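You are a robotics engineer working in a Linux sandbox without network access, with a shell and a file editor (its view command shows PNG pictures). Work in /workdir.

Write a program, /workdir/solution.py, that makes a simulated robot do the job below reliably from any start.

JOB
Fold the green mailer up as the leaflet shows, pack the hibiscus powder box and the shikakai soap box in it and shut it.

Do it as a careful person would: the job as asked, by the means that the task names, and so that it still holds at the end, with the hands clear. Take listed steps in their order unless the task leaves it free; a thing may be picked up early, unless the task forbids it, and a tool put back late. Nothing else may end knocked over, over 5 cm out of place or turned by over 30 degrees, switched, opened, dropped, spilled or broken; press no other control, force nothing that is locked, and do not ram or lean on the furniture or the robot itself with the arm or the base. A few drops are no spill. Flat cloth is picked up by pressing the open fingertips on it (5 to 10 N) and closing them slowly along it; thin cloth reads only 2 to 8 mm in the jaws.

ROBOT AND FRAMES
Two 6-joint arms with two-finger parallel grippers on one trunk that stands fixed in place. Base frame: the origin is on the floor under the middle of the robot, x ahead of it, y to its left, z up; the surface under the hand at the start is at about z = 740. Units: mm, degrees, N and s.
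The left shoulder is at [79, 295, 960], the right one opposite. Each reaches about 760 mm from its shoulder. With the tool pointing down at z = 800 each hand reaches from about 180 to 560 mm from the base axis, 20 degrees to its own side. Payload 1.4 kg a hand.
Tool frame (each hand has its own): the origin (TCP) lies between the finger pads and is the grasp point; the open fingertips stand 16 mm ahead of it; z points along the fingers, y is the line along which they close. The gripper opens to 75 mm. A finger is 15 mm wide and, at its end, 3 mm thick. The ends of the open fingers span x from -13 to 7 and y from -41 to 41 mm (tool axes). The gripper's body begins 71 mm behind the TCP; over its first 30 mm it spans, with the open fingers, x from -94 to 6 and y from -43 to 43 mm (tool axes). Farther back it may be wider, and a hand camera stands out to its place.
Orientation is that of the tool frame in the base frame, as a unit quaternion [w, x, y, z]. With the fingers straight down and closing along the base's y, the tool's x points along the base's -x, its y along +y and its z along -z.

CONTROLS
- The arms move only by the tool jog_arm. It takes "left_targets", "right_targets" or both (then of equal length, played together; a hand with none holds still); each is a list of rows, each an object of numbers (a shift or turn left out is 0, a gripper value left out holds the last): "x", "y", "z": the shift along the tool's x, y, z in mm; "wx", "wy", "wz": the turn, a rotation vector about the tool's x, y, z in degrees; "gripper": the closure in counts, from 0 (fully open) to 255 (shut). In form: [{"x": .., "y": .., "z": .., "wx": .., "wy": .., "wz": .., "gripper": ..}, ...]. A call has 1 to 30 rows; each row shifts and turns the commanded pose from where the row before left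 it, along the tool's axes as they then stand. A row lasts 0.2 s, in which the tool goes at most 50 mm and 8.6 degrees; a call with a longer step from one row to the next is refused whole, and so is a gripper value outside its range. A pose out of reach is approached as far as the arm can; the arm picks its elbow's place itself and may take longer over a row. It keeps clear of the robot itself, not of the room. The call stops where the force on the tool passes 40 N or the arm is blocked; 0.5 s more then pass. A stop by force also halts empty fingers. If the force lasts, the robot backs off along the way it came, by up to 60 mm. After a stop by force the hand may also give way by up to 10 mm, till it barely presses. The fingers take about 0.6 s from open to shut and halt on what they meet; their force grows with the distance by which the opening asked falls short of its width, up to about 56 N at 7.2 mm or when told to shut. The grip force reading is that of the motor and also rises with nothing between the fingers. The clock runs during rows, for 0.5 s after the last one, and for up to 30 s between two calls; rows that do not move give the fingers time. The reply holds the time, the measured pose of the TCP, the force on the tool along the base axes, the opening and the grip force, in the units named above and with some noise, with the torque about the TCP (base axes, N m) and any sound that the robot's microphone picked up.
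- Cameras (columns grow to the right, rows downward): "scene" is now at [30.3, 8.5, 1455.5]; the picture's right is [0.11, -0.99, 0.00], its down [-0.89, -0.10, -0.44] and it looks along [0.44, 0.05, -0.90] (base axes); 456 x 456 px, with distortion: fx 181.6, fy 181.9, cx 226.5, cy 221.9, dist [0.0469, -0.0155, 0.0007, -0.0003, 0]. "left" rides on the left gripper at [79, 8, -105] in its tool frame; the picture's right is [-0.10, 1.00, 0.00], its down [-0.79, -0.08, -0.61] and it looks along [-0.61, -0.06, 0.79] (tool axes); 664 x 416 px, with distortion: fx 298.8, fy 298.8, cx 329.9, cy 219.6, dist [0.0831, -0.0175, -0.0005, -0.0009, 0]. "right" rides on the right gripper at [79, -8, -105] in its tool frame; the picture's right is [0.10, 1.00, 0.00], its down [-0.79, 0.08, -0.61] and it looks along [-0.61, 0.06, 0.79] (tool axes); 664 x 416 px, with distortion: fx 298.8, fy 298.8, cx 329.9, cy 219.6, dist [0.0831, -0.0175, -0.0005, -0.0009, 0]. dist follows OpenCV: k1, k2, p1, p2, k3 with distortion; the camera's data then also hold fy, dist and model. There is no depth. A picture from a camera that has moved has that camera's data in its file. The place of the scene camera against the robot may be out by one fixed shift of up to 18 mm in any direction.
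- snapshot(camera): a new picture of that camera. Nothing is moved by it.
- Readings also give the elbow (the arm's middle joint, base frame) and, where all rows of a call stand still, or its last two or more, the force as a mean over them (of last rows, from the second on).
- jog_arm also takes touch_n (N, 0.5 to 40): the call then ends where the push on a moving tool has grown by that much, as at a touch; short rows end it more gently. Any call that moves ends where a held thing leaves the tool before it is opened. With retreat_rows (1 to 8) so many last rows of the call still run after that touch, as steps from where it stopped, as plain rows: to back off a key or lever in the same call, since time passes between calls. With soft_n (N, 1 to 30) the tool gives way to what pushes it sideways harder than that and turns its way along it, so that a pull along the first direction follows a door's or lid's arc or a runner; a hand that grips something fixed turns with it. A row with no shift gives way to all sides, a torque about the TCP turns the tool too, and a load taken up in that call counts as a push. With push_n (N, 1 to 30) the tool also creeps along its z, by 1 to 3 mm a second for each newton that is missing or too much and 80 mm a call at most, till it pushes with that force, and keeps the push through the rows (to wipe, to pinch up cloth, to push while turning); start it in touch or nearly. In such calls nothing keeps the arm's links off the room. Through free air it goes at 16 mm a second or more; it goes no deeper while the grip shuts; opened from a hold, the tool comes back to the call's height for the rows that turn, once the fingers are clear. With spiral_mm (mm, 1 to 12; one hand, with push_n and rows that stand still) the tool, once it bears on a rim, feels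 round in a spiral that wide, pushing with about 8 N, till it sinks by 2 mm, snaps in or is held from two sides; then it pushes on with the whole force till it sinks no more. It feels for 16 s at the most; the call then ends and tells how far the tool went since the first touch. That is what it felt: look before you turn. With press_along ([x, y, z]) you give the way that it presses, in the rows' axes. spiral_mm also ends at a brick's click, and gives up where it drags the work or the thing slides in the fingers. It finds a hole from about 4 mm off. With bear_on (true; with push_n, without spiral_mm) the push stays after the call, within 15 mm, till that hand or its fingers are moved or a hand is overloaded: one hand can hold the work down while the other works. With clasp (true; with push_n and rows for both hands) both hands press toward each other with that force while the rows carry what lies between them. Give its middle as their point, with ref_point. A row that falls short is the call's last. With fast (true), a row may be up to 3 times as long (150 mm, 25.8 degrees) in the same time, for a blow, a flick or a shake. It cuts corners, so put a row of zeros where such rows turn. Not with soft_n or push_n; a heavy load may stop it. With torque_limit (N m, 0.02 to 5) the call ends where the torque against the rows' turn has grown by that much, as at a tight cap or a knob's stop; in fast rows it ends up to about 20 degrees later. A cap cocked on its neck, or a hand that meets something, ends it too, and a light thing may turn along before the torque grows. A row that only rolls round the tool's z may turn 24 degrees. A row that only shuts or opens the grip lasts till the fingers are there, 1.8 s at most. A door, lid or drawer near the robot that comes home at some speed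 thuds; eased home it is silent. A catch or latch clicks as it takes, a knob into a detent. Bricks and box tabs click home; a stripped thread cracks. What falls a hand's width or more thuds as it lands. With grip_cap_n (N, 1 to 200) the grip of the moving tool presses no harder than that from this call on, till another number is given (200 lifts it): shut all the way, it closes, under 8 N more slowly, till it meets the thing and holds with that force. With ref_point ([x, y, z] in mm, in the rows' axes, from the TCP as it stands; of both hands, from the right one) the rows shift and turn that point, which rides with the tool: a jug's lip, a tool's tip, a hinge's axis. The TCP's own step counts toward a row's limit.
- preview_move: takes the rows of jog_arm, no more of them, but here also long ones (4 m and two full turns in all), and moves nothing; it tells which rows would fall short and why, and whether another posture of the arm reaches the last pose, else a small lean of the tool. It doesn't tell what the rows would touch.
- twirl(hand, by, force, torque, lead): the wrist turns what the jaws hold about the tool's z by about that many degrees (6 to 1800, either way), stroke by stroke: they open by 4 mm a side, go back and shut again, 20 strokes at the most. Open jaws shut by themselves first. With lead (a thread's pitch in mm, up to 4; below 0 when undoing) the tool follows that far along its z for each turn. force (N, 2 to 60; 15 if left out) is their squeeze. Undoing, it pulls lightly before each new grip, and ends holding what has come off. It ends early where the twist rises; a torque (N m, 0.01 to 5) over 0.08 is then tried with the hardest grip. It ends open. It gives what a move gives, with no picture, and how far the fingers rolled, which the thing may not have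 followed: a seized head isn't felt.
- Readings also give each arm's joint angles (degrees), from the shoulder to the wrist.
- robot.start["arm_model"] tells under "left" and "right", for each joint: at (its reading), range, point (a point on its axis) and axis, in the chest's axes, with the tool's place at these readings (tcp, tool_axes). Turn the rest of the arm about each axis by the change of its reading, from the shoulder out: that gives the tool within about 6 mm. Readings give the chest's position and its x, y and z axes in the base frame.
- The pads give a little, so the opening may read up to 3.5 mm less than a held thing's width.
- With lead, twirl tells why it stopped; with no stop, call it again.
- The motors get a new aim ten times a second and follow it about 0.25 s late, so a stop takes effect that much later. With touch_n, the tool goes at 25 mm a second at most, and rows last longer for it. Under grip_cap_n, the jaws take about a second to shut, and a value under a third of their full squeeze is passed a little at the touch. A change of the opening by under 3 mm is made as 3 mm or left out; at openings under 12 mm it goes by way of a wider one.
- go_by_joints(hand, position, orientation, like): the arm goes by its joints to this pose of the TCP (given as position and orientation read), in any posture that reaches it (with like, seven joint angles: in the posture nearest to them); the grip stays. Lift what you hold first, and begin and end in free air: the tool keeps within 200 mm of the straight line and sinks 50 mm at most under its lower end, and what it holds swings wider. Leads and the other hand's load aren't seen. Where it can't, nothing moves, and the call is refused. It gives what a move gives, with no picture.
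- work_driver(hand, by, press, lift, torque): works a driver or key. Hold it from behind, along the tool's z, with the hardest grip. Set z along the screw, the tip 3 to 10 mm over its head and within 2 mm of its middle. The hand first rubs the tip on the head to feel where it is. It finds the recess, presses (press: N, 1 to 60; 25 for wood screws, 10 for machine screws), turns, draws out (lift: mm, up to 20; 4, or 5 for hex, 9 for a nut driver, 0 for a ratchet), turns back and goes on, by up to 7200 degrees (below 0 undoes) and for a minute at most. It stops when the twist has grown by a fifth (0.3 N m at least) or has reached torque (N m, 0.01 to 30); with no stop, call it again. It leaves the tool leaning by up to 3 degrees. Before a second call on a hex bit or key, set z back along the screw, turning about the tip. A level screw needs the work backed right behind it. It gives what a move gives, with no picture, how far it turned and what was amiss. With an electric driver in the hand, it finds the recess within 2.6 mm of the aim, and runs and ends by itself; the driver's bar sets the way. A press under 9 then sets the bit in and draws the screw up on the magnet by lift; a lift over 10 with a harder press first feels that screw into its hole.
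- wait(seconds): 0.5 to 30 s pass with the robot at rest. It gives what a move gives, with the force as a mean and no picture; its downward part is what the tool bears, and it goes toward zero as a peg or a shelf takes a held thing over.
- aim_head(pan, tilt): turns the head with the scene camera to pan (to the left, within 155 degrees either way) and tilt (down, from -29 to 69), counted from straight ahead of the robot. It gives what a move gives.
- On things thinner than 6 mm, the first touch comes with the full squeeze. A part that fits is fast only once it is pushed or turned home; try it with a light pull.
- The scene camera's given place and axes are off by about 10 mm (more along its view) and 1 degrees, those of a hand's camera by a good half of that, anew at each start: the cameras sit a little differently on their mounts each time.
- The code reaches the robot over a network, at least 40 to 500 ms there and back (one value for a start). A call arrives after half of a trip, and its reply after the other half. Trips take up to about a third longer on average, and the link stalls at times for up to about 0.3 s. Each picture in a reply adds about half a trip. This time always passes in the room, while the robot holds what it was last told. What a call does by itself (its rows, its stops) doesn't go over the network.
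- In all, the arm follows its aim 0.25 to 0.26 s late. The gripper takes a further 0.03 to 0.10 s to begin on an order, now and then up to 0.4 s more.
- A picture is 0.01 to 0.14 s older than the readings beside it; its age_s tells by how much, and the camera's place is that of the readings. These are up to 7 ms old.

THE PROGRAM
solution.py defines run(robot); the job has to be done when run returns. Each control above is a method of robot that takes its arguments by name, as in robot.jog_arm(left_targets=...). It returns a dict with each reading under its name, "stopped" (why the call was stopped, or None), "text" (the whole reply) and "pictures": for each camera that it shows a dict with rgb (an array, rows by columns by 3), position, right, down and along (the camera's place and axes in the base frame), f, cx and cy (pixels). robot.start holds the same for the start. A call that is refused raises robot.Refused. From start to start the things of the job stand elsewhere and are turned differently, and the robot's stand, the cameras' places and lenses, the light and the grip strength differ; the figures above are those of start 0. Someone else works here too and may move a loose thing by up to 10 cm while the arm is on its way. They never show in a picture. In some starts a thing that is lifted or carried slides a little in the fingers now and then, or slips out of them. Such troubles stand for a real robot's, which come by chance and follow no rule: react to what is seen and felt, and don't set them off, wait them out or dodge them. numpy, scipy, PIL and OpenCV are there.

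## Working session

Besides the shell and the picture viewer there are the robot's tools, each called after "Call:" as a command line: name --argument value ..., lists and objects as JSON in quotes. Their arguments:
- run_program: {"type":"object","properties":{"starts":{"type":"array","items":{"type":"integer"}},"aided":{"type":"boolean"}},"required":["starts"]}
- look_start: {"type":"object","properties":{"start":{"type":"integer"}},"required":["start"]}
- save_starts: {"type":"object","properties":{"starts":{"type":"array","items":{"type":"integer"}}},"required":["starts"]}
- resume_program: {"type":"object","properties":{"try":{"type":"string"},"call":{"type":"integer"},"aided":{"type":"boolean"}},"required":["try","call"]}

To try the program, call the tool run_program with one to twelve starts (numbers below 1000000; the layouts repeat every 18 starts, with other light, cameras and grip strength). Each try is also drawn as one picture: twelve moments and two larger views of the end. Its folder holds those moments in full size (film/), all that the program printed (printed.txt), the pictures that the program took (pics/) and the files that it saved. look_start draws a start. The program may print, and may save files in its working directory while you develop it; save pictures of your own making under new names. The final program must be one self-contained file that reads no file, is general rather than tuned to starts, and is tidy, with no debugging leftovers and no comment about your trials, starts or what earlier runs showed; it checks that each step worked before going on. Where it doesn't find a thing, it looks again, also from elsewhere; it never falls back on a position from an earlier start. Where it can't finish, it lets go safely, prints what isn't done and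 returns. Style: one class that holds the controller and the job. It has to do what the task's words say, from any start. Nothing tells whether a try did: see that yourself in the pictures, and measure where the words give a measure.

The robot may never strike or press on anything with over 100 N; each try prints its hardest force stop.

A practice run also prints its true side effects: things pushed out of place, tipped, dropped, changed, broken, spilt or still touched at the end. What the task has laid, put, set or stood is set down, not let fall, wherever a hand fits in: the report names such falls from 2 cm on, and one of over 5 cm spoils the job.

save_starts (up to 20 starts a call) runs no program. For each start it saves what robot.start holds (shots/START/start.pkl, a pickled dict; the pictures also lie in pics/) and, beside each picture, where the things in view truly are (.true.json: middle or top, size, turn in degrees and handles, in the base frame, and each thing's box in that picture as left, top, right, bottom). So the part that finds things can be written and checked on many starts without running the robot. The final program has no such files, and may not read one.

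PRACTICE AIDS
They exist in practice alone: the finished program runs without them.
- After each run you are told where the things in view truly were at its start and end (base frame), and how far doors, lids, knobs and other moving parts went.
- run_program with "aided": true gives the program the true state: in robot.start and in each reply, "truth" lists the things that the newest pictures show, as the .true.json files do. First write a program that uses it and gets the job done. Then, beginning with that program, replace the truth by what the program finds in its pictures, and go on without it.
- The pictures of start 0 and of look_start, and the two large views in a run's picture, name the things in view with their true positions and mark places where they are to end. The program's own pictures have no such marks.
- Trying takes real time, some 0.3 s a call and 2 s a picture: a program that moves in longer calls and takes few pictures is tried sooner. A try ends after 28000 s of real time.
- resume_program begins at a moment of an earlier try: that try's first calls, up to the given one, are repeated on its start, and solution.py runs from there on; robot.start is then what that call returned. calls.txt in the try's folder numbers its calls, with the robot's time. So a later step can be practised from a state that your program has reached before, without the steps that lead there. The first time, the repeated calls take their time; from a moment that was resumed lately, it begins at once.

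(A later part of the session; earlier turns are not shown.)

```bash
cd /workdir; cat src/d_looking.py
```

```text
    # -------------------------------------------------------------------------------- looking

    def view(self, camera):
        picture = self.robot.snapshot(camera=camera)['pictures'][camera]
        arms = [self.balls(hand, self.joints(hand), self.reading[hand + '_opening']) for hand in SIDE]
        if camera == 'scene':
            given = nearest_rotation(np.transpose([picture[key] for key in ('right', 'down', 'along')]))
            axes, place = self.scene_camera or (given, np.array(picture['position'], float))
        else:
            axes, place = camera_pose(camera, self.errors[camera], self.joints(camera))
        view = make_view(picture, axes, place, arms, self.wood.get(camera, USUAL_WOOD))
        self.wood[camera] = view.wood
        return view

    def viewpoints(self, hand, points, heights, opening):
        """Free postures from which the hand's camera sees the points.

        Gives the postures, the cameras' axes and places, and the share of the points in sight.
        """
        count, middle = 4000, points.mean(0)
        leans = self.random.uniform([-40, -45, 0], [40, 10, 0], (count, 3))
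        tools = from_vector(leans) @ spin(Z, self.random.uniform(-120, 120, count)) @ DOWN
        tcps = self.random.uniform([-260, -260, heights[0]], [160, 260, heights[1]], (count, 3))
        q, margin = readings_for(hand, self.errors[hand], tcps + np.r_[middle[:2], TABLE], tools)
        q = q[margin > 10]
        axes, places = camera_pose(hand, self.errors[hand], q)
        local = (points - places[:, None]) @ axes
        right, down = np.moveaxis(local[..., :2] / np.maximum(local[..., 2:], 1), -1, 0)
        free = (down < -0.2) | (abs(right) > 0.1 + opening / 250 + 0.8 * (down + 0.2))
        share = np.mean(free & (abs(right) < 0.95) & (down > -0.64) & (down < 0.55) & (local[..., 2] > 130), 1)
        best = np.argsort(-share)[:250]
        best = best[self.clearance(hand, q[best], opening) > 28]
        self.require(len(best) > 0, 'there is no place to look from')
        return q[best], axes[best], places[best], share[best]

    def close_view(self, hand, points, earlier=(), heights=(90, 300)):
        """A picture of the points from near by, and from another side than the earlier views."""
        q, _, places, share = self.viewpoints(hand, points, heights, 0)
        sight = places - points.mean(0)
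        merit = share / np.sqrt(norm(sight)) * np.minimum(1, unit(sight)[:, 2] / 0.7)
        for view in earlier:
            merit *= np.minimum(1, 0.3 + norm(unit(sight) - unit(view.place - points.mean(0))))
        merit *= 1 - 0.001 * abs(q - self.joints(hand)).max(1)
        self.travel(hand, q[np.argmax(merit)], 0)
        return self.view(hand)

    def card_points(self):
        return placed(card_samples(self.angles), self.pose)

    def roughly(self, scene, reach=120, turn=40):
        """The mailer's pose as the scene camera shows it."""
        pose = search_pose([scene], self.pose, self.angles, reach, turn)
        return fit_mailer([scene], [(0.1, 0.01)], pose, self.angles, {}, (3, 2, 2))

    def mailer_moved(self):
        scene = self.view('scene')
        stayed = fit_mailer([scene], [(0.1, 0.01)], self.pose, self.angles, {}, (2, 2))
        if stayed.share > 0.6:
            return False
        found = self.roughly(scene)
        return norm((found.pose - self.pose) * [1, 1, 2.5]) > 15 and found.share > stayed.share + 0.15

    @staticmethod
    def loose_folds(angles):
        """The folds that are not shut in by a standing side."""
        return [name for name in FOLDS if name[:-1] not in ('top', 'inner', 'back ear', 'front ear')
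                or angles['outer' + name[-1]] < STANDING]

    def read_folds(self, views, pose):
        """Fits the mailer to the views, trying each fold through its whole range."""
        doubts = [(1, 0.2)] * len(views)

        def fitted(pose, angles, reaches):
            spreads = {name: 4 for name in self.loose_folds(angles) if angles[name] != 0}
            return fit_mailer(views, doubts, pose, angles, spreads, reaches)

        fit = fitted(pose, self.angles, (9, 5, 3))
        angles = fit.angles
        for side in 'RL':
            if angles['outer' + side] > 10:
                angles = scan_folds(fit.views, fit.pose, angles, ['outer' + side, 'top' + side, 'inner' + side], SIDE_SHAPES)
        for name in self.loose_folds(angles):
            least = -12 if 'ear' in name or 'wing' in name else 0
            angles = scan_folds(fit.views, fit.pose, angles, [name], np.arange(least, 125, 4.0)[:, None])
        return fitted(fit.pose, angles, (5, 3, 2))

    def look(self, *hands):
        """Measures the mailer's pose and folds with the cameras of free hands."""
        if self.script is not None:
            return
        hands, views = (hands or tuple(SIDE)) * 2, []
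        for attempt in range(3):
            for hand in hands[:2]:
                views.append(self.close_view(hand, self.card_points(), views))
            starts = [self.pose, search_pose(views[-2:], self.pose, self.angles, 40, 16)]
            if norm((starts[1] - starts[0]) * [1, 1, 2.5]) < 6:
                starts.pop()
            fit = max((self.read_folds(views[-3:], start) for start in starts), key=lambda fit: fit.share)
            if fit.share > 0.62 - 0.1 * attempt:
                self.pose, self.angles = fit.pose, fit.angles
                return
            if not self.holding:
                self.rest(*SIDE)
                self.pose = self.roughly(self.view('scene'), 160, 180 if attempt else 60).pose
        raise Setback('the mailer cannot be made out')

    def on_the_table(self, point):
        return self.room is None or on_map(self.room.support, point) > -30

    def in_mailer(self, point):
        return np.all(abs((point - on_table(self.pose)[1]) @ spin(Z, self.pose[2]))[:2] < [72, 38])

    def spot_boxes(self, scene):
        """Notes where the scene camera shows the boxes that were not yet packed."""
        for name in sorted(set(BOXES) - self.packed):
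            found = find_box(scene, name, self.on_the_table)
            if found and len(self.clicked) == 2 and self.in_mailer(on_table(found[0])[1]):
                self.packed.add(name)
            elif found and found[1] < 5:
                self.boxes[name] = found[0]

    def glance(self):
        """A quick look from above at the mailer and the boxes."""
        scene = self.view('scene')
        self.pose = self.roughly(scene).pose
        self.spot_boxes(scene)

    def locate_box(self, name):
        """Measures a box's pose with a hand's camera, searching for it if it is not where it was."""
        views, hand = [], 'left'
        for attempt in range(5):
            if attempt or name not in self.boxes:
                self.rest(*SIDE)
                self.boxes.pop(name, None)
                self.spot_boxes(self.view('scene'))
                self.require(name not in self.packed, f'the {name} already lies in the mailer')
            if name in self.boxes:
                hand = 'left' if self.boxes[name][1] > 0 else 'right'
                points, heights = box_corners(name, self.boxes[name]), (70, 220)
            else:
                hand, heights = OTHER[hand], (200, 320)
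                points = MAP_POINTS[::8, ::8][self.room.support[::8, ::8] > 0]
                points = points[norm(points - ARM_BASE[hand]) < 700]
            views.append(self.close_view(hand, points, views, heights))
            found = find_box(views[-1], name, self.on_the_table)
            if found and found[1] < 2.5:
                self.boxes[name] = found[0]
                return
        raise Setback(f'the {name} cannot be found')

    def survey(self):
        """Finds the blank, the boxes and the free room from above, with the arms drawn in."""
        for hand in SIDE:
            chain = forward(hand, np.linspace(self.joints(hand), REST[hand], 16))
            self.play(hand, [(tcp, tool, FULL_OPENING) for tcp, tool in zip(chain.tcp, chain.tool)])
        for pan, tilt in ((0, 60), (-30, 55), (30, 55)):
            self.call('aim_head', pan=pan, tilt=tilt)
            scene = self.view('scene')
            self.pose = np.array([390.0, -100, 0])
            fit = self.roughly(scene, 220, 180)
            if fit.share > 0.3:
                self.pose = fit.pose
                self.spot_boxes(scene)
                self.room = map_room(scene, [], self.pose, self.boxes.values())
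                return scene
        raise Setback('the flat mailer is not in sight')

    def sight_blank(self, hand, count, taken):
        """Pictures of the flat blank and the fingertips from postures that differ much."""
        q, axes, places, share = self.viewpoints(hand, self.card_points(), (55, 130), FULL_OPENING)
        tips = CAMERA_AXES[hand].T @ (FINGER_END * [[1, 1, 1], [1, -1, 1]] - CAMERA_PLACE[hand]).T
        sight = np.swapaxes(axes @ tips, 1, 2)
        behind = places[:, None] + sight * (TABLE - places[:, None, 2:]) / np.minimum(sight[..., 2:], -1)
        card = depth_inside(panel_at((MAP_POINTS - on_table(self.pose)[1]) @ spin(Z, self.pose[2])) >= 0)
        on_card = np.mean(on_map(card, behind) > 35, 1)
        weights, chosen = np.array([2, 2, 1, 1, 1, 0.6]), []
        for i in range(count):
            apart = cdist(q * weights, np.array([REST[hand], *taken, *chosen]) * weights).min(1)
            chosen.append(q[np.argmax(apart * np.minimum(share, 0.6)**2 * (1 + on_card * (i % 2) * 2))])
        sightings, fingertips = [], []
        for posture in sorted(chosen, key=lambda posture: posture[5]):
            self.travel(hand, posture, FULL_OPENING)
            view = self.view(hand)
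            pose = search_pose([view], self.pose, {}, 60, 12)
            fit = fit_mailer([view], [(12, 3)], pose, self.angles, {}, (20, 12, 6, 4, 3, 2))
            fingertips += [(hand, view, *tip) for tip in find_fingertips(view, hand)]
            if fit.share > 0.6 and len(fit.edges[0].panel) > 50:
                sightings.append((hand, self.joints(hand), view, fit.edges[0]))
        self.rest(hand)
        return sightings, fingertips

    def calibrate(self):
        """Learns how arms and cameras differ from their readings, with the flat blank as the pattern."""
        sightings, fingertips = [], []
        for _ in range(4):
            scene = self.view('scene')
            before = self.roughly(scene).pose
            for hand in SIDE:
                taken = [q for seen_by, q, _, _ in sightings if seen_by == hand]
                if len(taken) < 6 or sum(tip[0] == hand for tip in fingertips) < 3:
                    more, tips = self.sight_blank(hand, max(8 - len(taken), 4), taken)
                    sightings, fingertips = sightings + more, fingertips + tips
            scene = self.view('scene')
            after = self.roughly(scene).pose
            if norm((after - before) * [1, 1, 2.5]) > 6:
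                self.pose, sightings = after, []
                continue
            for _ in range(2):
                pose, errors, misfits = solve_arm_errors(self.errors, self.pose, sightings, fingertips)
                sightings = [sighting for sighting, misfit in zip(sightings, misfits) if misfit < 1.5]
                if len(sightings) == len(misfits):
                    break
            if all(sum(s[0] == hand for s in sightings) >= 6 and sum(t[0] == hand for t in fingertips) >= 3
                   for hand in SIDE):
                self.pose, self.errors = pose, errors
                self.align_scene(scene, after, sightings)
                return
        raise Setback('the cameras could not be calibrated')

    def align_scene(self, scene, apparent, sightings):
        """Corrects the scene camera so that it agrees with the hands, and maps the room again."""
        for doubt in ((0.1, 0.01), (10, 0.7)):
            fit = fit_mailer([scene], [doubt], apparent, self.angles, {}, (3, 2, 2))
            turn, apparent = spin(Z, self.pose[2] - fit.pose[2]), self.pose
            place = turn @ (fit.views[0].place - on_table(fit.pose)[1]) + on_table(self.pose)[1]
            scene = scene._replace(axes=turn @ fit.views[0].axes, place=place)
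        self.scene_camera = scene.axes, scene.place
        self.spot_boxes(scene)
        views = [view._replace(**dict(zip(('axes', 'place'), camera_pose(hand, self.errors[hand], q))))
                 for hand, q, view, _ in sightings]
        self.room = map_room(scene, views, self.pose, self.boxes.values())
```

```bash
cd /workdir; cat src/e_placing.py
```

```text
    # ------------------------------------------------------------------- where to work from

    def rehearse(self, variant, angles=None):
        """The moments that an action would pass, thinned out, and the folds that it would leave."""
        state = dict(vars(self))
        self.goal, self.jaws, self.holding, self.clicked = dict(self.goal), dict(self.jaws), set(), set()
        self.flip, self.worker, self.angles, self.script = *variant[:2], angles or self.angles, []
        variant.action()
        moments, angles = self.script, self.angles
        vars(self).update(state)
        script, last = [], {}
        for moment in moments:
            before = last.get(moment.hand)
            if (before is None or before.tcp is None or moment.tcp is None or norm(moment.tcp - before.tcp) > 15
                    or abs(moment.tool - before.tool).max() > 0.1 or norm(moment.force - before.force) > 5):
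                script.append(moment)
                last[moment.hand] = moment
        return script, angles

    def card_leeway(self, angles, poses):
        """How far the mailer stays from what stands about and from tipping off the table."""
        points = placed(card_samples(angles), poses)
        gap = np.minimum(on_map(self.room.things, points), cuboid_gap(points, TRUNK[:1])).min(-1)
        weight = placed(face_points(angles).mean(0)[None], poses)[..., 0, :]
        return np.minimum(gap + 5, on_map(self.room.support, weight) - 50) / 2

    def leeway(self, script, poses, rigid=ARM_BALLS):
        """What a script has to spare with the mailer at each pose; rigid balls must miss the card."""
        moves = [moment for moment in script if moment.tcp is not None]
        (yaw, centre), alive = on_table(poses), np.arange(len(poses))
        for moment in moves[::5] + moves[2::5]:
            alive = alive[inverse(moment.hand, centre[alive] + yaw[alive] @ moment.tcp,
                                  yaw[alive] @ moment.tool)[1] > HOPELESS]
        spare, arms = np.full(len(poses), HOPELESS), {}
        spare[alive] = AMPLE
        for moment in script:
            if moment.tcp is None:
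                arms.pop(moment.hand, None)
                continue
            q, margin, command = self.postures(moment, poses[alive])
            turn, origin = yaw[alive], centre[alive]
            chain = forward(moment.hand, q)._replace(tcp=origin + turn @ moment.tcp, tool=turn @ moment.tool)
            balls = arms[moment.hand] = arm_balls(chain, moment.opening)
            own, card = (balls[:, :rigid] - origin[:, None]) @ turn, panel_cuboids(panel_frames(moment.angles))
            gaps = [self.room_gap(balls, RADII) - 5, (cuboid_gap(balls, TRUNK) - RADII).min(1) - 3,
                    (np.minimum(cuboid_gap(own, card), own[..., 2]) - RADII[:rigid]).min(1) + 4]
            if len(arms) == 2:
                gaps += [arm_gap(arms[hand], arms[OTHER[hand]]) - 8 for hand in SIDE]
            if moment.place[2] < 6 or moment.force[2] < -8:
                gaps.append(on_map(self.room.support, origin + turn @ moment.place) - 10)
            least = np.min([spare[alive], margin, joint_margin(command) + 5, *np.array(gaps) / 2], 0)
            spare[alive], keep = np.maximum(least, HOPELESS), least > HOPELESS
            alive, arms = alive[keep], {hand: balls[keep] for hand, balls in arms.items()}
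        return spare

    def discomfort(self, script, poses):
        """The cost of doing a script with the mailer at each pose."""
        spare = self.leeway(script, poses.reshape(-1, 3)).reshape(poses.shape[:-1])
        alive = spare > HOPELESS
        for moment in [moment for moment in script if moment.tcp is not None][::12]:
            spare[alive] = np.minimum(spare[alive], self.card_leeway(moment.angles, poses[alive]))
        return np.where(spare > HOPELESS, 40 * (AMPLE - spare) + 60 * np.maximum(3 - spare, 0), 1e4)

    def tolls(self):
        """The cost of taking the mailer, as it is now, one step through each of POSES."""
        toll = 4 + 15 * np.maximum(6 - self.card_leeway(self.angles, POSES), 0)
        card = depth_inside(discs(card_samples(self.angles), 20))
        for name in set(self.boxes) - self.packed:
            yaw, centre = on_table(POSES)
            toll += 6 * (on_map(card, turned(np.swapaxes(yaw, -1, -2), on_table(self.boxes[name])[1] - centre)) > -40)
        toll[[0, -1]] = toll[:, [0, -1]] = 1e3
        return toll

    def course(self, cost, toll):
        """The cost still to come from each of POSES, and the cheapest chain of poses from here."""
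        steps = np.mgrid[-1:2, -1:2, -1:2].transpose(1, 2, 3, 0)
        to_come = cost
        for _ in range(70):
            to_come = np.minimum(cost, grey_erosion(to_come, structure=-3 * norm(steps), mode='wrap') + toll)
        cell = np.int32(np.round((self.pose - POSES[0, 0, 0]) / POSE_STEP))
        cells = [np.r_[np.clip(cell[:2], 1, np.array(cost.shape[:2]) - 2), cell[2]]]
        while len(cells) < 80:
            here, around = tuple(cells[-1] % cost.shape), cells[-1] + steps.reshape(-1, 3)
            if to_come[here] >= cost[here]:
                break
            cells.append(around[np.argmin(to_come[tuple((around % cost.shape).T)] + 3 * norm(steps).ravel())])
        return to_come, np.array([self.pose, *POSES[0, 0, 0] + np.array(cells)[1:] * POSE_STEP])

    def zone(self, script, pose, path=()):
        """Map of the distance into where the card or the hands' low parts pass at a box's height."""
        points = [placed(card_samples(self.angles), step) for step in path]
        moves = [moment for moment in script if moment.tcp is not None]
        points += [placed(card_samples(moment.angles), pose) for moment in moves[::12]]
        radii = [np.full(len(part), 14) for part in points]
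        for moment in moves:
            points.append(self.balls(moment.hand, self.postures(moment, pose)[0], moment.opening))
            radii.append(RADII + 8)
        points, radii = np.concatenate(points), np.concatenate(radii)
        low = points[:, 2] - radii < TABLE + 28
        return depth_inside(discs(points[low], radii[low]))

    def foresee(self, stages):
        """Notes where the stages will probably need room, so that boxes are put out of their way."""
        angles, pose, poses = self.angles, self.pose, POSES[::2, ::2, ::2].reshape(-1, 3)
        for stage in stages:
            scripts, ends = zip(*(self.rehearse(variant, angles) for variant in stage.variants))
            away = norm(np.c_[(poses - pose)[:, :2], 3 * wrap(poses[:, 2] - pose[2])])
            cost = np.array([self.discomfort(script, poses) for script in scripts]) + 0.3 * away
            variant, best = np.unravel_index(np.argmin(cost), cost.shape)
            angles, pose = ends[variant], poses[best]
            self.later_zones[stage.title] = self.zone(scripts[variant], pose)

    def prepare(self, stage):
        """Moves the mailer, and boxes that are in the way, till a stage can be done; says how."""
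        scripts, fields = [self.rehearse(variant)[0] for variant in stage.variants], None
        for attempt in range(18):
            here = [self.discomfort(script, self.pose[None])[0] for script in scripts]
            slack, path = 160 + 15 * attempt, [self.pose]
            if min(here) > slack:
                fields, toll = fields or [self.discomfort(script, POSES) for script in scripts], self.tolls()
                to_come, path = self.course(np.min(fields, 0), toll)
            if len(path) == 1 or min(here) < at_poses(to_come, path[:1])[0] + slack:
                self.require(min(here) < 1e4, 'there is no room to work')
                if not self.clear_boxes(self.zone(scripts[np.argmin(here)], self.pose)):
                    return stage.variants[np.argmin(here)]
                continue
            best = np.argmin([at_poses(field, path[-1:])[0] for field in fields])
            if self.clear_boxes(self.zone(scripts[best], path[-1], path)):
                continue
            if self.angles['front'] > 60 and self.carry(path):
                self.look()
            else:
                self.drag(to_come, toll)
        raise Setback('the mailer could not be brought into place')

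    # ------------------------------------------------------------------------ moving the mailer

    def front_grip(self, x, tool, height, angle=89, force=0, opening=None):
        """Fingers on either face of the standing front wall."""
        return Way(on_card('front', {'front': angle}, x, -56.5 - height + CARD / 2), spin(X, 90 - angle) @ tool,
                   -force * Z, opening=opening)

    def take_front(self, hand, x, tool):
        grip = partial(self.front_grip, x, tool, angle=self.angles['front'])
        self.approach(hand, grip(110, opening=32), grip(76))
        self.move(hand, grip(36), step=10)
        self.pinch(hand, self.front_grip(x, tool, 36)._replace(folds={'front': 89}))

    def let_go(self, hand):
        way = self.goal[hand]._replace(force=0 * Z, folds={})
        self.move(hand, way, way, way._replace(opening=30), way, way, way._replace(place=way.place + 78 * Z), step=20)

    def carry(self, path):
        """Slides the mailer along as much of a path as one grip on its front wall allows."""
        self.flip, options = 1, []
        for hand in SIDE:
            for heading, lean, x in product((0, 180), (0, 20, 38, -20), (28, -28)):
                tool = leaning(lean, heading)
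                reach, hold = ([self.moment(hand, self.front_grip(x, tool, height))] for height in (110, 36))
                spare = np.minimum.accumulate(np.minimum(self.leeway(reach, path, BULKY_BALLS),
                                                         self.leeway(hold, path, BULKY_BALLS)))
                steps = np.sum(spare > 2)
                options.append((steps + 0.2 * spare[steps - 1] - 0.01 * abs(lean), steps, hand, x, tool))
        _, steps, hand, x, tool = max(options, key=lambda option: option[0])
        if steps < 2:
            return False
        self.rest(OTHER[hand])
        self.take_front(hand, x, tool)
        way, rows = self.front_grip(x, tool, 38), []
        for self.pose in np.r_[path[:1], (path[:steps - 2] + path[1:steps - 1] + path[2:steps]) / 3, [path[steps - 1]]]:
            rows += self.rows_to(hand, rows[-1] if rows else self.aim[hand], way, 14, 3.5)
        self.play(hand, rows)
        self.check_card(hand)
        self.let_go(hand)
        return True

    def plan_drag(self, to_come, toll):
        """The fingertip's pulls on the flat card, best first, each judged with the best one after it."""
        pulls = np.concatenate([length * np.stack(cos_sin(np.arange(0, 360, 22.5)), 1)
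                                for length in (20, 45, 80, 130, 200)])
        folded = norm(np.array([on_card(list(PANELS)[panel_at(grab)], self.angles, *grab) for grab in GRABS])
                      - np.c_[GRABS, 0 * GRABS[:, 0]]) > 8
        grabs, pulls = np.repeat(GRABS[~folded], len(pulls), 0), np.tile(pulls, (np.sum(~folded), 1))

        def pulled(poses):
            ends, start = dragged(poses, grabs, pulls)
            tips = np.array([start, start + pulls])
            reach = np.min([norm(tips - base[:2]).max(0) for base in ARM_BASE.values()], 0)
            able = (reach < 540) & np.all((tips[..., 0] > 250) & (on_map(self.room.support, tips) > 25), 0)
            fare = (at_poses(toll, ends) + at_poses(toll, (poses + ends) / 2)) * norm(pulls) / 80
            return ends, np.where(able, 12 + fare, np.inf)

        ends, fare = pulled(self.pose[None])
        able = np.nonzero(np.isfinite(fare))[0]
        further, second_fare = pulled(ends[able, None])
        stopping, going_on = at_poses(to_come, ends[able]), (at_poses(to_come, further) + second_fare).min(1)
        order = able[np.argsort(fare[able] + np.minimum(stopping, going_on) + 0.3 * stopping)]
        return zip(grabs[order], pulls[order], ends[order])

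    def finger_pull(self, start, pull, height):
        """A hand and its lean for drawing a fingertip from start (base frame), and the ways of it."""
        self.flip, options = 1, []
        for hand, lean, roll in product(SIDE, (0, 18, 36, 55), (0, 70, -70)):
            out = start + pull / 2 - ARM_BASE[hand][:2]
            tool = leaning(lean, np.degrees(np.arctan2(out[1], out[0]))) @ spin(Z, roll)
            ways = [Way(*self.from_base(np.r_[at, TABLE + height + up], tool), opening=0)
                    for at, up in ((start, 55), (start, 0), (start + pull, 0), (start + pull, 55))]
            spare = self.leeway([self.moment(hand, way) for way in ways], self.pose[None], BULKY_BALLS)[0]
            options.append((spare - 0.06 * lean - 0.01 * abs(roll), hand, ways))
        merit, hand, ways = max(options, key=lambda option: option[0])
        return (hand, ways) if merit > 1 else None

    def pull(self, hand, ways, force):
        hover, start, end, _ = ways
        self.approach(hand, hover, start._replace(place=start.place + 9 * Z))
        self.move(hand, start._replace(place=start.place - 6 * Z), start._replace(force=-force * Z), step=10)
        self.move(hand, end._replace(force=force * (0.55 * unit(end.place - start.place) - Z)), step=14)
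        self.lift_off(hand, 55)
        self.rest(*SIDE)

    def drag(self, to_come, toll):
        """Draws the flat mailer some way with a fingertip."""
        for grab, pull, end in islice(self.plan_drag(to_come, toll), 40):
            plan = self.finger_pull(placed(np.r_[grab, 0][None], self.pose)[0, :2], pull, CARD / 2)
            if plan:
                if not self.clear_boxes(self.zone([], end, np.linspace(self.pose, end, 8))):
                    self.pull(*plan, 6)
                    self.pose = (self.pose + 3 * end) / 4
                    self.glance()
                return
        raise Setback('the mailer cannot be reached')

    # ------------------------------------------------------------------------- moving the boxes

    def box_way(self, pose, lean, height, opening=None):
        """Fingers across a box at a pose of the base frame."""
        return Way(*self.from_base(np.r_[pose[:2], TABLE + height], leaning(lean, pose[2])), point=PAD_CENTRE,
                   opening=opening)

    def box_leeway(self, hand, name, poses, lean, roughly=False):
        """What the hand has to spare on a box at each pose."""
        spare, tools = np.full(len(poses), AMPLE), leaning(lean, poses[:, 2])
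        for height in (11, 75):
            tcps = on_table(poses)[1] + height * Z - tools @ PAD_CENTRE
            q, margin = readings_for(hand, self.errors[hand], tcps, tools)
            spare = np.minimum(spare, margin)
            if not roughly:
                spare = np.minimum(spare, self.clearance(hand, q, FULL_OPENING, name, table=False) / 2 + 3)
        return spare

    def box_grips(self, name, hands, leans):
        """The ways to take a box, best first: hand, lean and the box's pose as that grip has it."""
        poses = self.boxes[name] + [[0, 0, 0], [0, 0, 180]]
        grips = [(spare - 0.05 * abs(lean), hand, lean, pose) for hand, lean in product(hands, leans)
                 for spare, pose in zip(self.box_leeway(hand, name, poses, lean), poses) if spare > 2.5]
        return [grip[1:] for grip in sorted(grips, key=lambda grip: -grip[0])]

    def has_box(self, hand, name):
        return abs(self.reading[hand + '_opening'] - BOXES[name][1] + 1) < 6

    def pick(self, hand, name, pose, lean):
        """Takes a box after a last look at it; gives the pose that it had."""
        self.fly(hand, self.box_way(pose, lean, 80, FULL_OPENING))
        found = find_box(self.view(hand), name, self.on_the_table)
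        if found and found[1] < 2.5:
            change = found[0] - pose
            change[2] = wrap(2 * change[2]) / 2
            self.boxes[name], pose = found[0], pose + change
            self.require(norm(change) < 20, f'the {name} was moved')
        else:
            self.spot_boxes(self.view('scene'))
            self.require(norm(self.boxes[name][:2] - pose[:2]) < 15, f'the {name} was moved')
        at = partial(self.box_way, pose, lean)
        self.move(hand, at(36))
        self.settle(hand)
        self.move(hand, at(11), step=10)
        self.require(self.reached(hand)[2] < 18, f'the fingers came down on the {name}')
        self.grip(hand, 0, rows=7, cap=18)
        self.require(self.has_box(hand, name), f'the {name} is not in the jaws')
        tool = leaning(lean, pose[2])
        self.load[hand] = (box_corners(name, pose) - on_table(pose)[1] - 11 * Z) @ tool + PAD_CENTRE
        del self.boxes[name]
        self.move(hand, at(60), step=15)
        return pose

    def set_down(self, hand, name, at, *slide):
        """Lowers a box from 35 mm and lets go; at gives the way for a height, slide what comes between."""
        self.move(hand, at(35), step=12)
        self.settle(hand, 1.5, 2)
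        self.require(self.has_box(hand, name), f'the {name} slipped out')
        self.move(hand, at(8), *slide, step=6)
        self.move(hand, self.goal[hand]._replace(force=0 * Z, opening=BOXES[name][1] + 7),
                  *[self.goal[hand]._replace(force=0 * Z)] * 2, at(14), at(65), step=15)
        self.load[hand] = None

    def put(self, hand, name, pose, lean):
        at = partial(self.box_way, pose, lean)
        self.fly(hand, at(60))
        self.set_down(hand, name, at)
        self.boxes[name] = pose

    def transfer(self, name, grip, deliver):
        """Picks a box and delivers it; if that fails with the box in hand, it is put back."""
        self.flip, (hand, lean, pose) = 1, grip
        pose = self.pick(hand, name, pose, lean)
        try:
            deliver()
        except Setback:
            if self.load[hand] is not None and self.has_box(hand, name):
                self.put(hand, name, pose, lean)
            raise

    def parking_places(self, name, zone, packers):
        """Poses for a box outside a zone, and the cost of each."""
        spots = MAP_POINTS[::4, ::4].reshape(-1, 3)
        card = depth_inside(discs(self.card_points(), 14))
        free = (on_map(self.room.support, spots) > 55) & (on_map(self.room.things, spots) > 65) & (
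            on_map(card, spots) < -65)
        for other in set(self.boxes) - self.packed - {name}:
            free &= norm(spots[:, :2] - self.boxes[other][:2]) > 115
        poses = np.array([(x, y, yaw) for x, y, _ in spots[free] for yaw in range(-180, 180, 20)])
        cost = 20 * np.maximum(on_map(zone, poses) + 62, 0) + 0.05 * norm(poses[:, :2] - self.boxes[name][:2])
        for later in self.later_zones.values():
            cost += np.clip(on_map(later, poses) + 85, 0, 40)
        packable = np.max([self.box_leeway(hand, name, poses + [0, 0, turn], PACKING_LEAN, roughly=True)
                           for hand in packers or SIDE for turn in (0, 180)], 0)
        return poses, cost + (40 if packers else 6) * np.clip(10 - packable, 0, 14)

    def park(self, name, zone, packers=()):
        """Puts a box out of a zone, where it can be taken for packing (by one of the packers)."""
        self.locate_box(name)
        self.rest(*SIDE)
        poses, cost = self.parking_places(name, zone, packers)
        options = []
        for hand, lean, pose in self.box_grips(name, SIDE, (0, 16, 31, 45, -16))[:5]:
            total = cost + 10 * (AMPLE - self.box_leeway(hand, name, poses, lean, roughly=True))
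            best = np.argsort(total)[:150]
            spare = self.box_leeway(hand, name, poses[best], lean)
            total = np.where(spare > 3, cost[best] + 10 * (AMPLE - spare), np.inf)
            options.append((total.min() + 10 * len(options), (hand, lean, pose), poses[best[np.argmin(total)]]))
        total, grip, target = min(options, key=lambda option: option[0], default=(np.inf, None, None))
        if np.isfinite(total):
            self.transfer(name, grip, partial(self.put, grip[0], name, target, grip[1]))
        else:
            self.draw_box(name)

    def draw_box(self, name):
        """Draws a box that cannot be gripped to a freer place, with a fingertip on its top."""
        start = self.boxes[name][:2]
        ends = start + np.concatenate([length * np.stack(cos_sin(np.arange(0, 360, 20)), 1) for length in (40, 80)])
        card = depth_inside(discs(self.card_points(), 14))
        room = np.min([on_map(self.room.support, ends), on_map(self.room.things, ends), -on_map(card, ends)]
                      + [norm(ends - pose[:2]) - 50 for other, pose in self.boxes.items() if other != name], 0)
        stretch = np.min([abs(norm(ends - base[:2]) - 420) for base in ARM_BASE.values()], 0)
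        for end in ends[np.argsort(stretch + 4 * np.maximum(80 - room, 0))[:12]]:
            plan = self.finger_pull(start, end - start, BOXES[name][2] - 1)
            if plan:
                self.pull(*plan, 5)
                self.boxes[name] = np.r_[end, self.boxes[name][2]]
                return
        raise Setback(f'the {name} cannot be reached')

    def clear_boxes(self, zone):
        """Parks a box that lies in a zone, and says whether there was one."""
        for name in sorted(set(self.boxes) - self.packed):
            if on_map(zone, np.r_[box_corners(name, self.boxes[name]), [on_table(self.boxes[name])[1]]]).max() > -4:
                self.park(name, zone)
                return True
        return False
```

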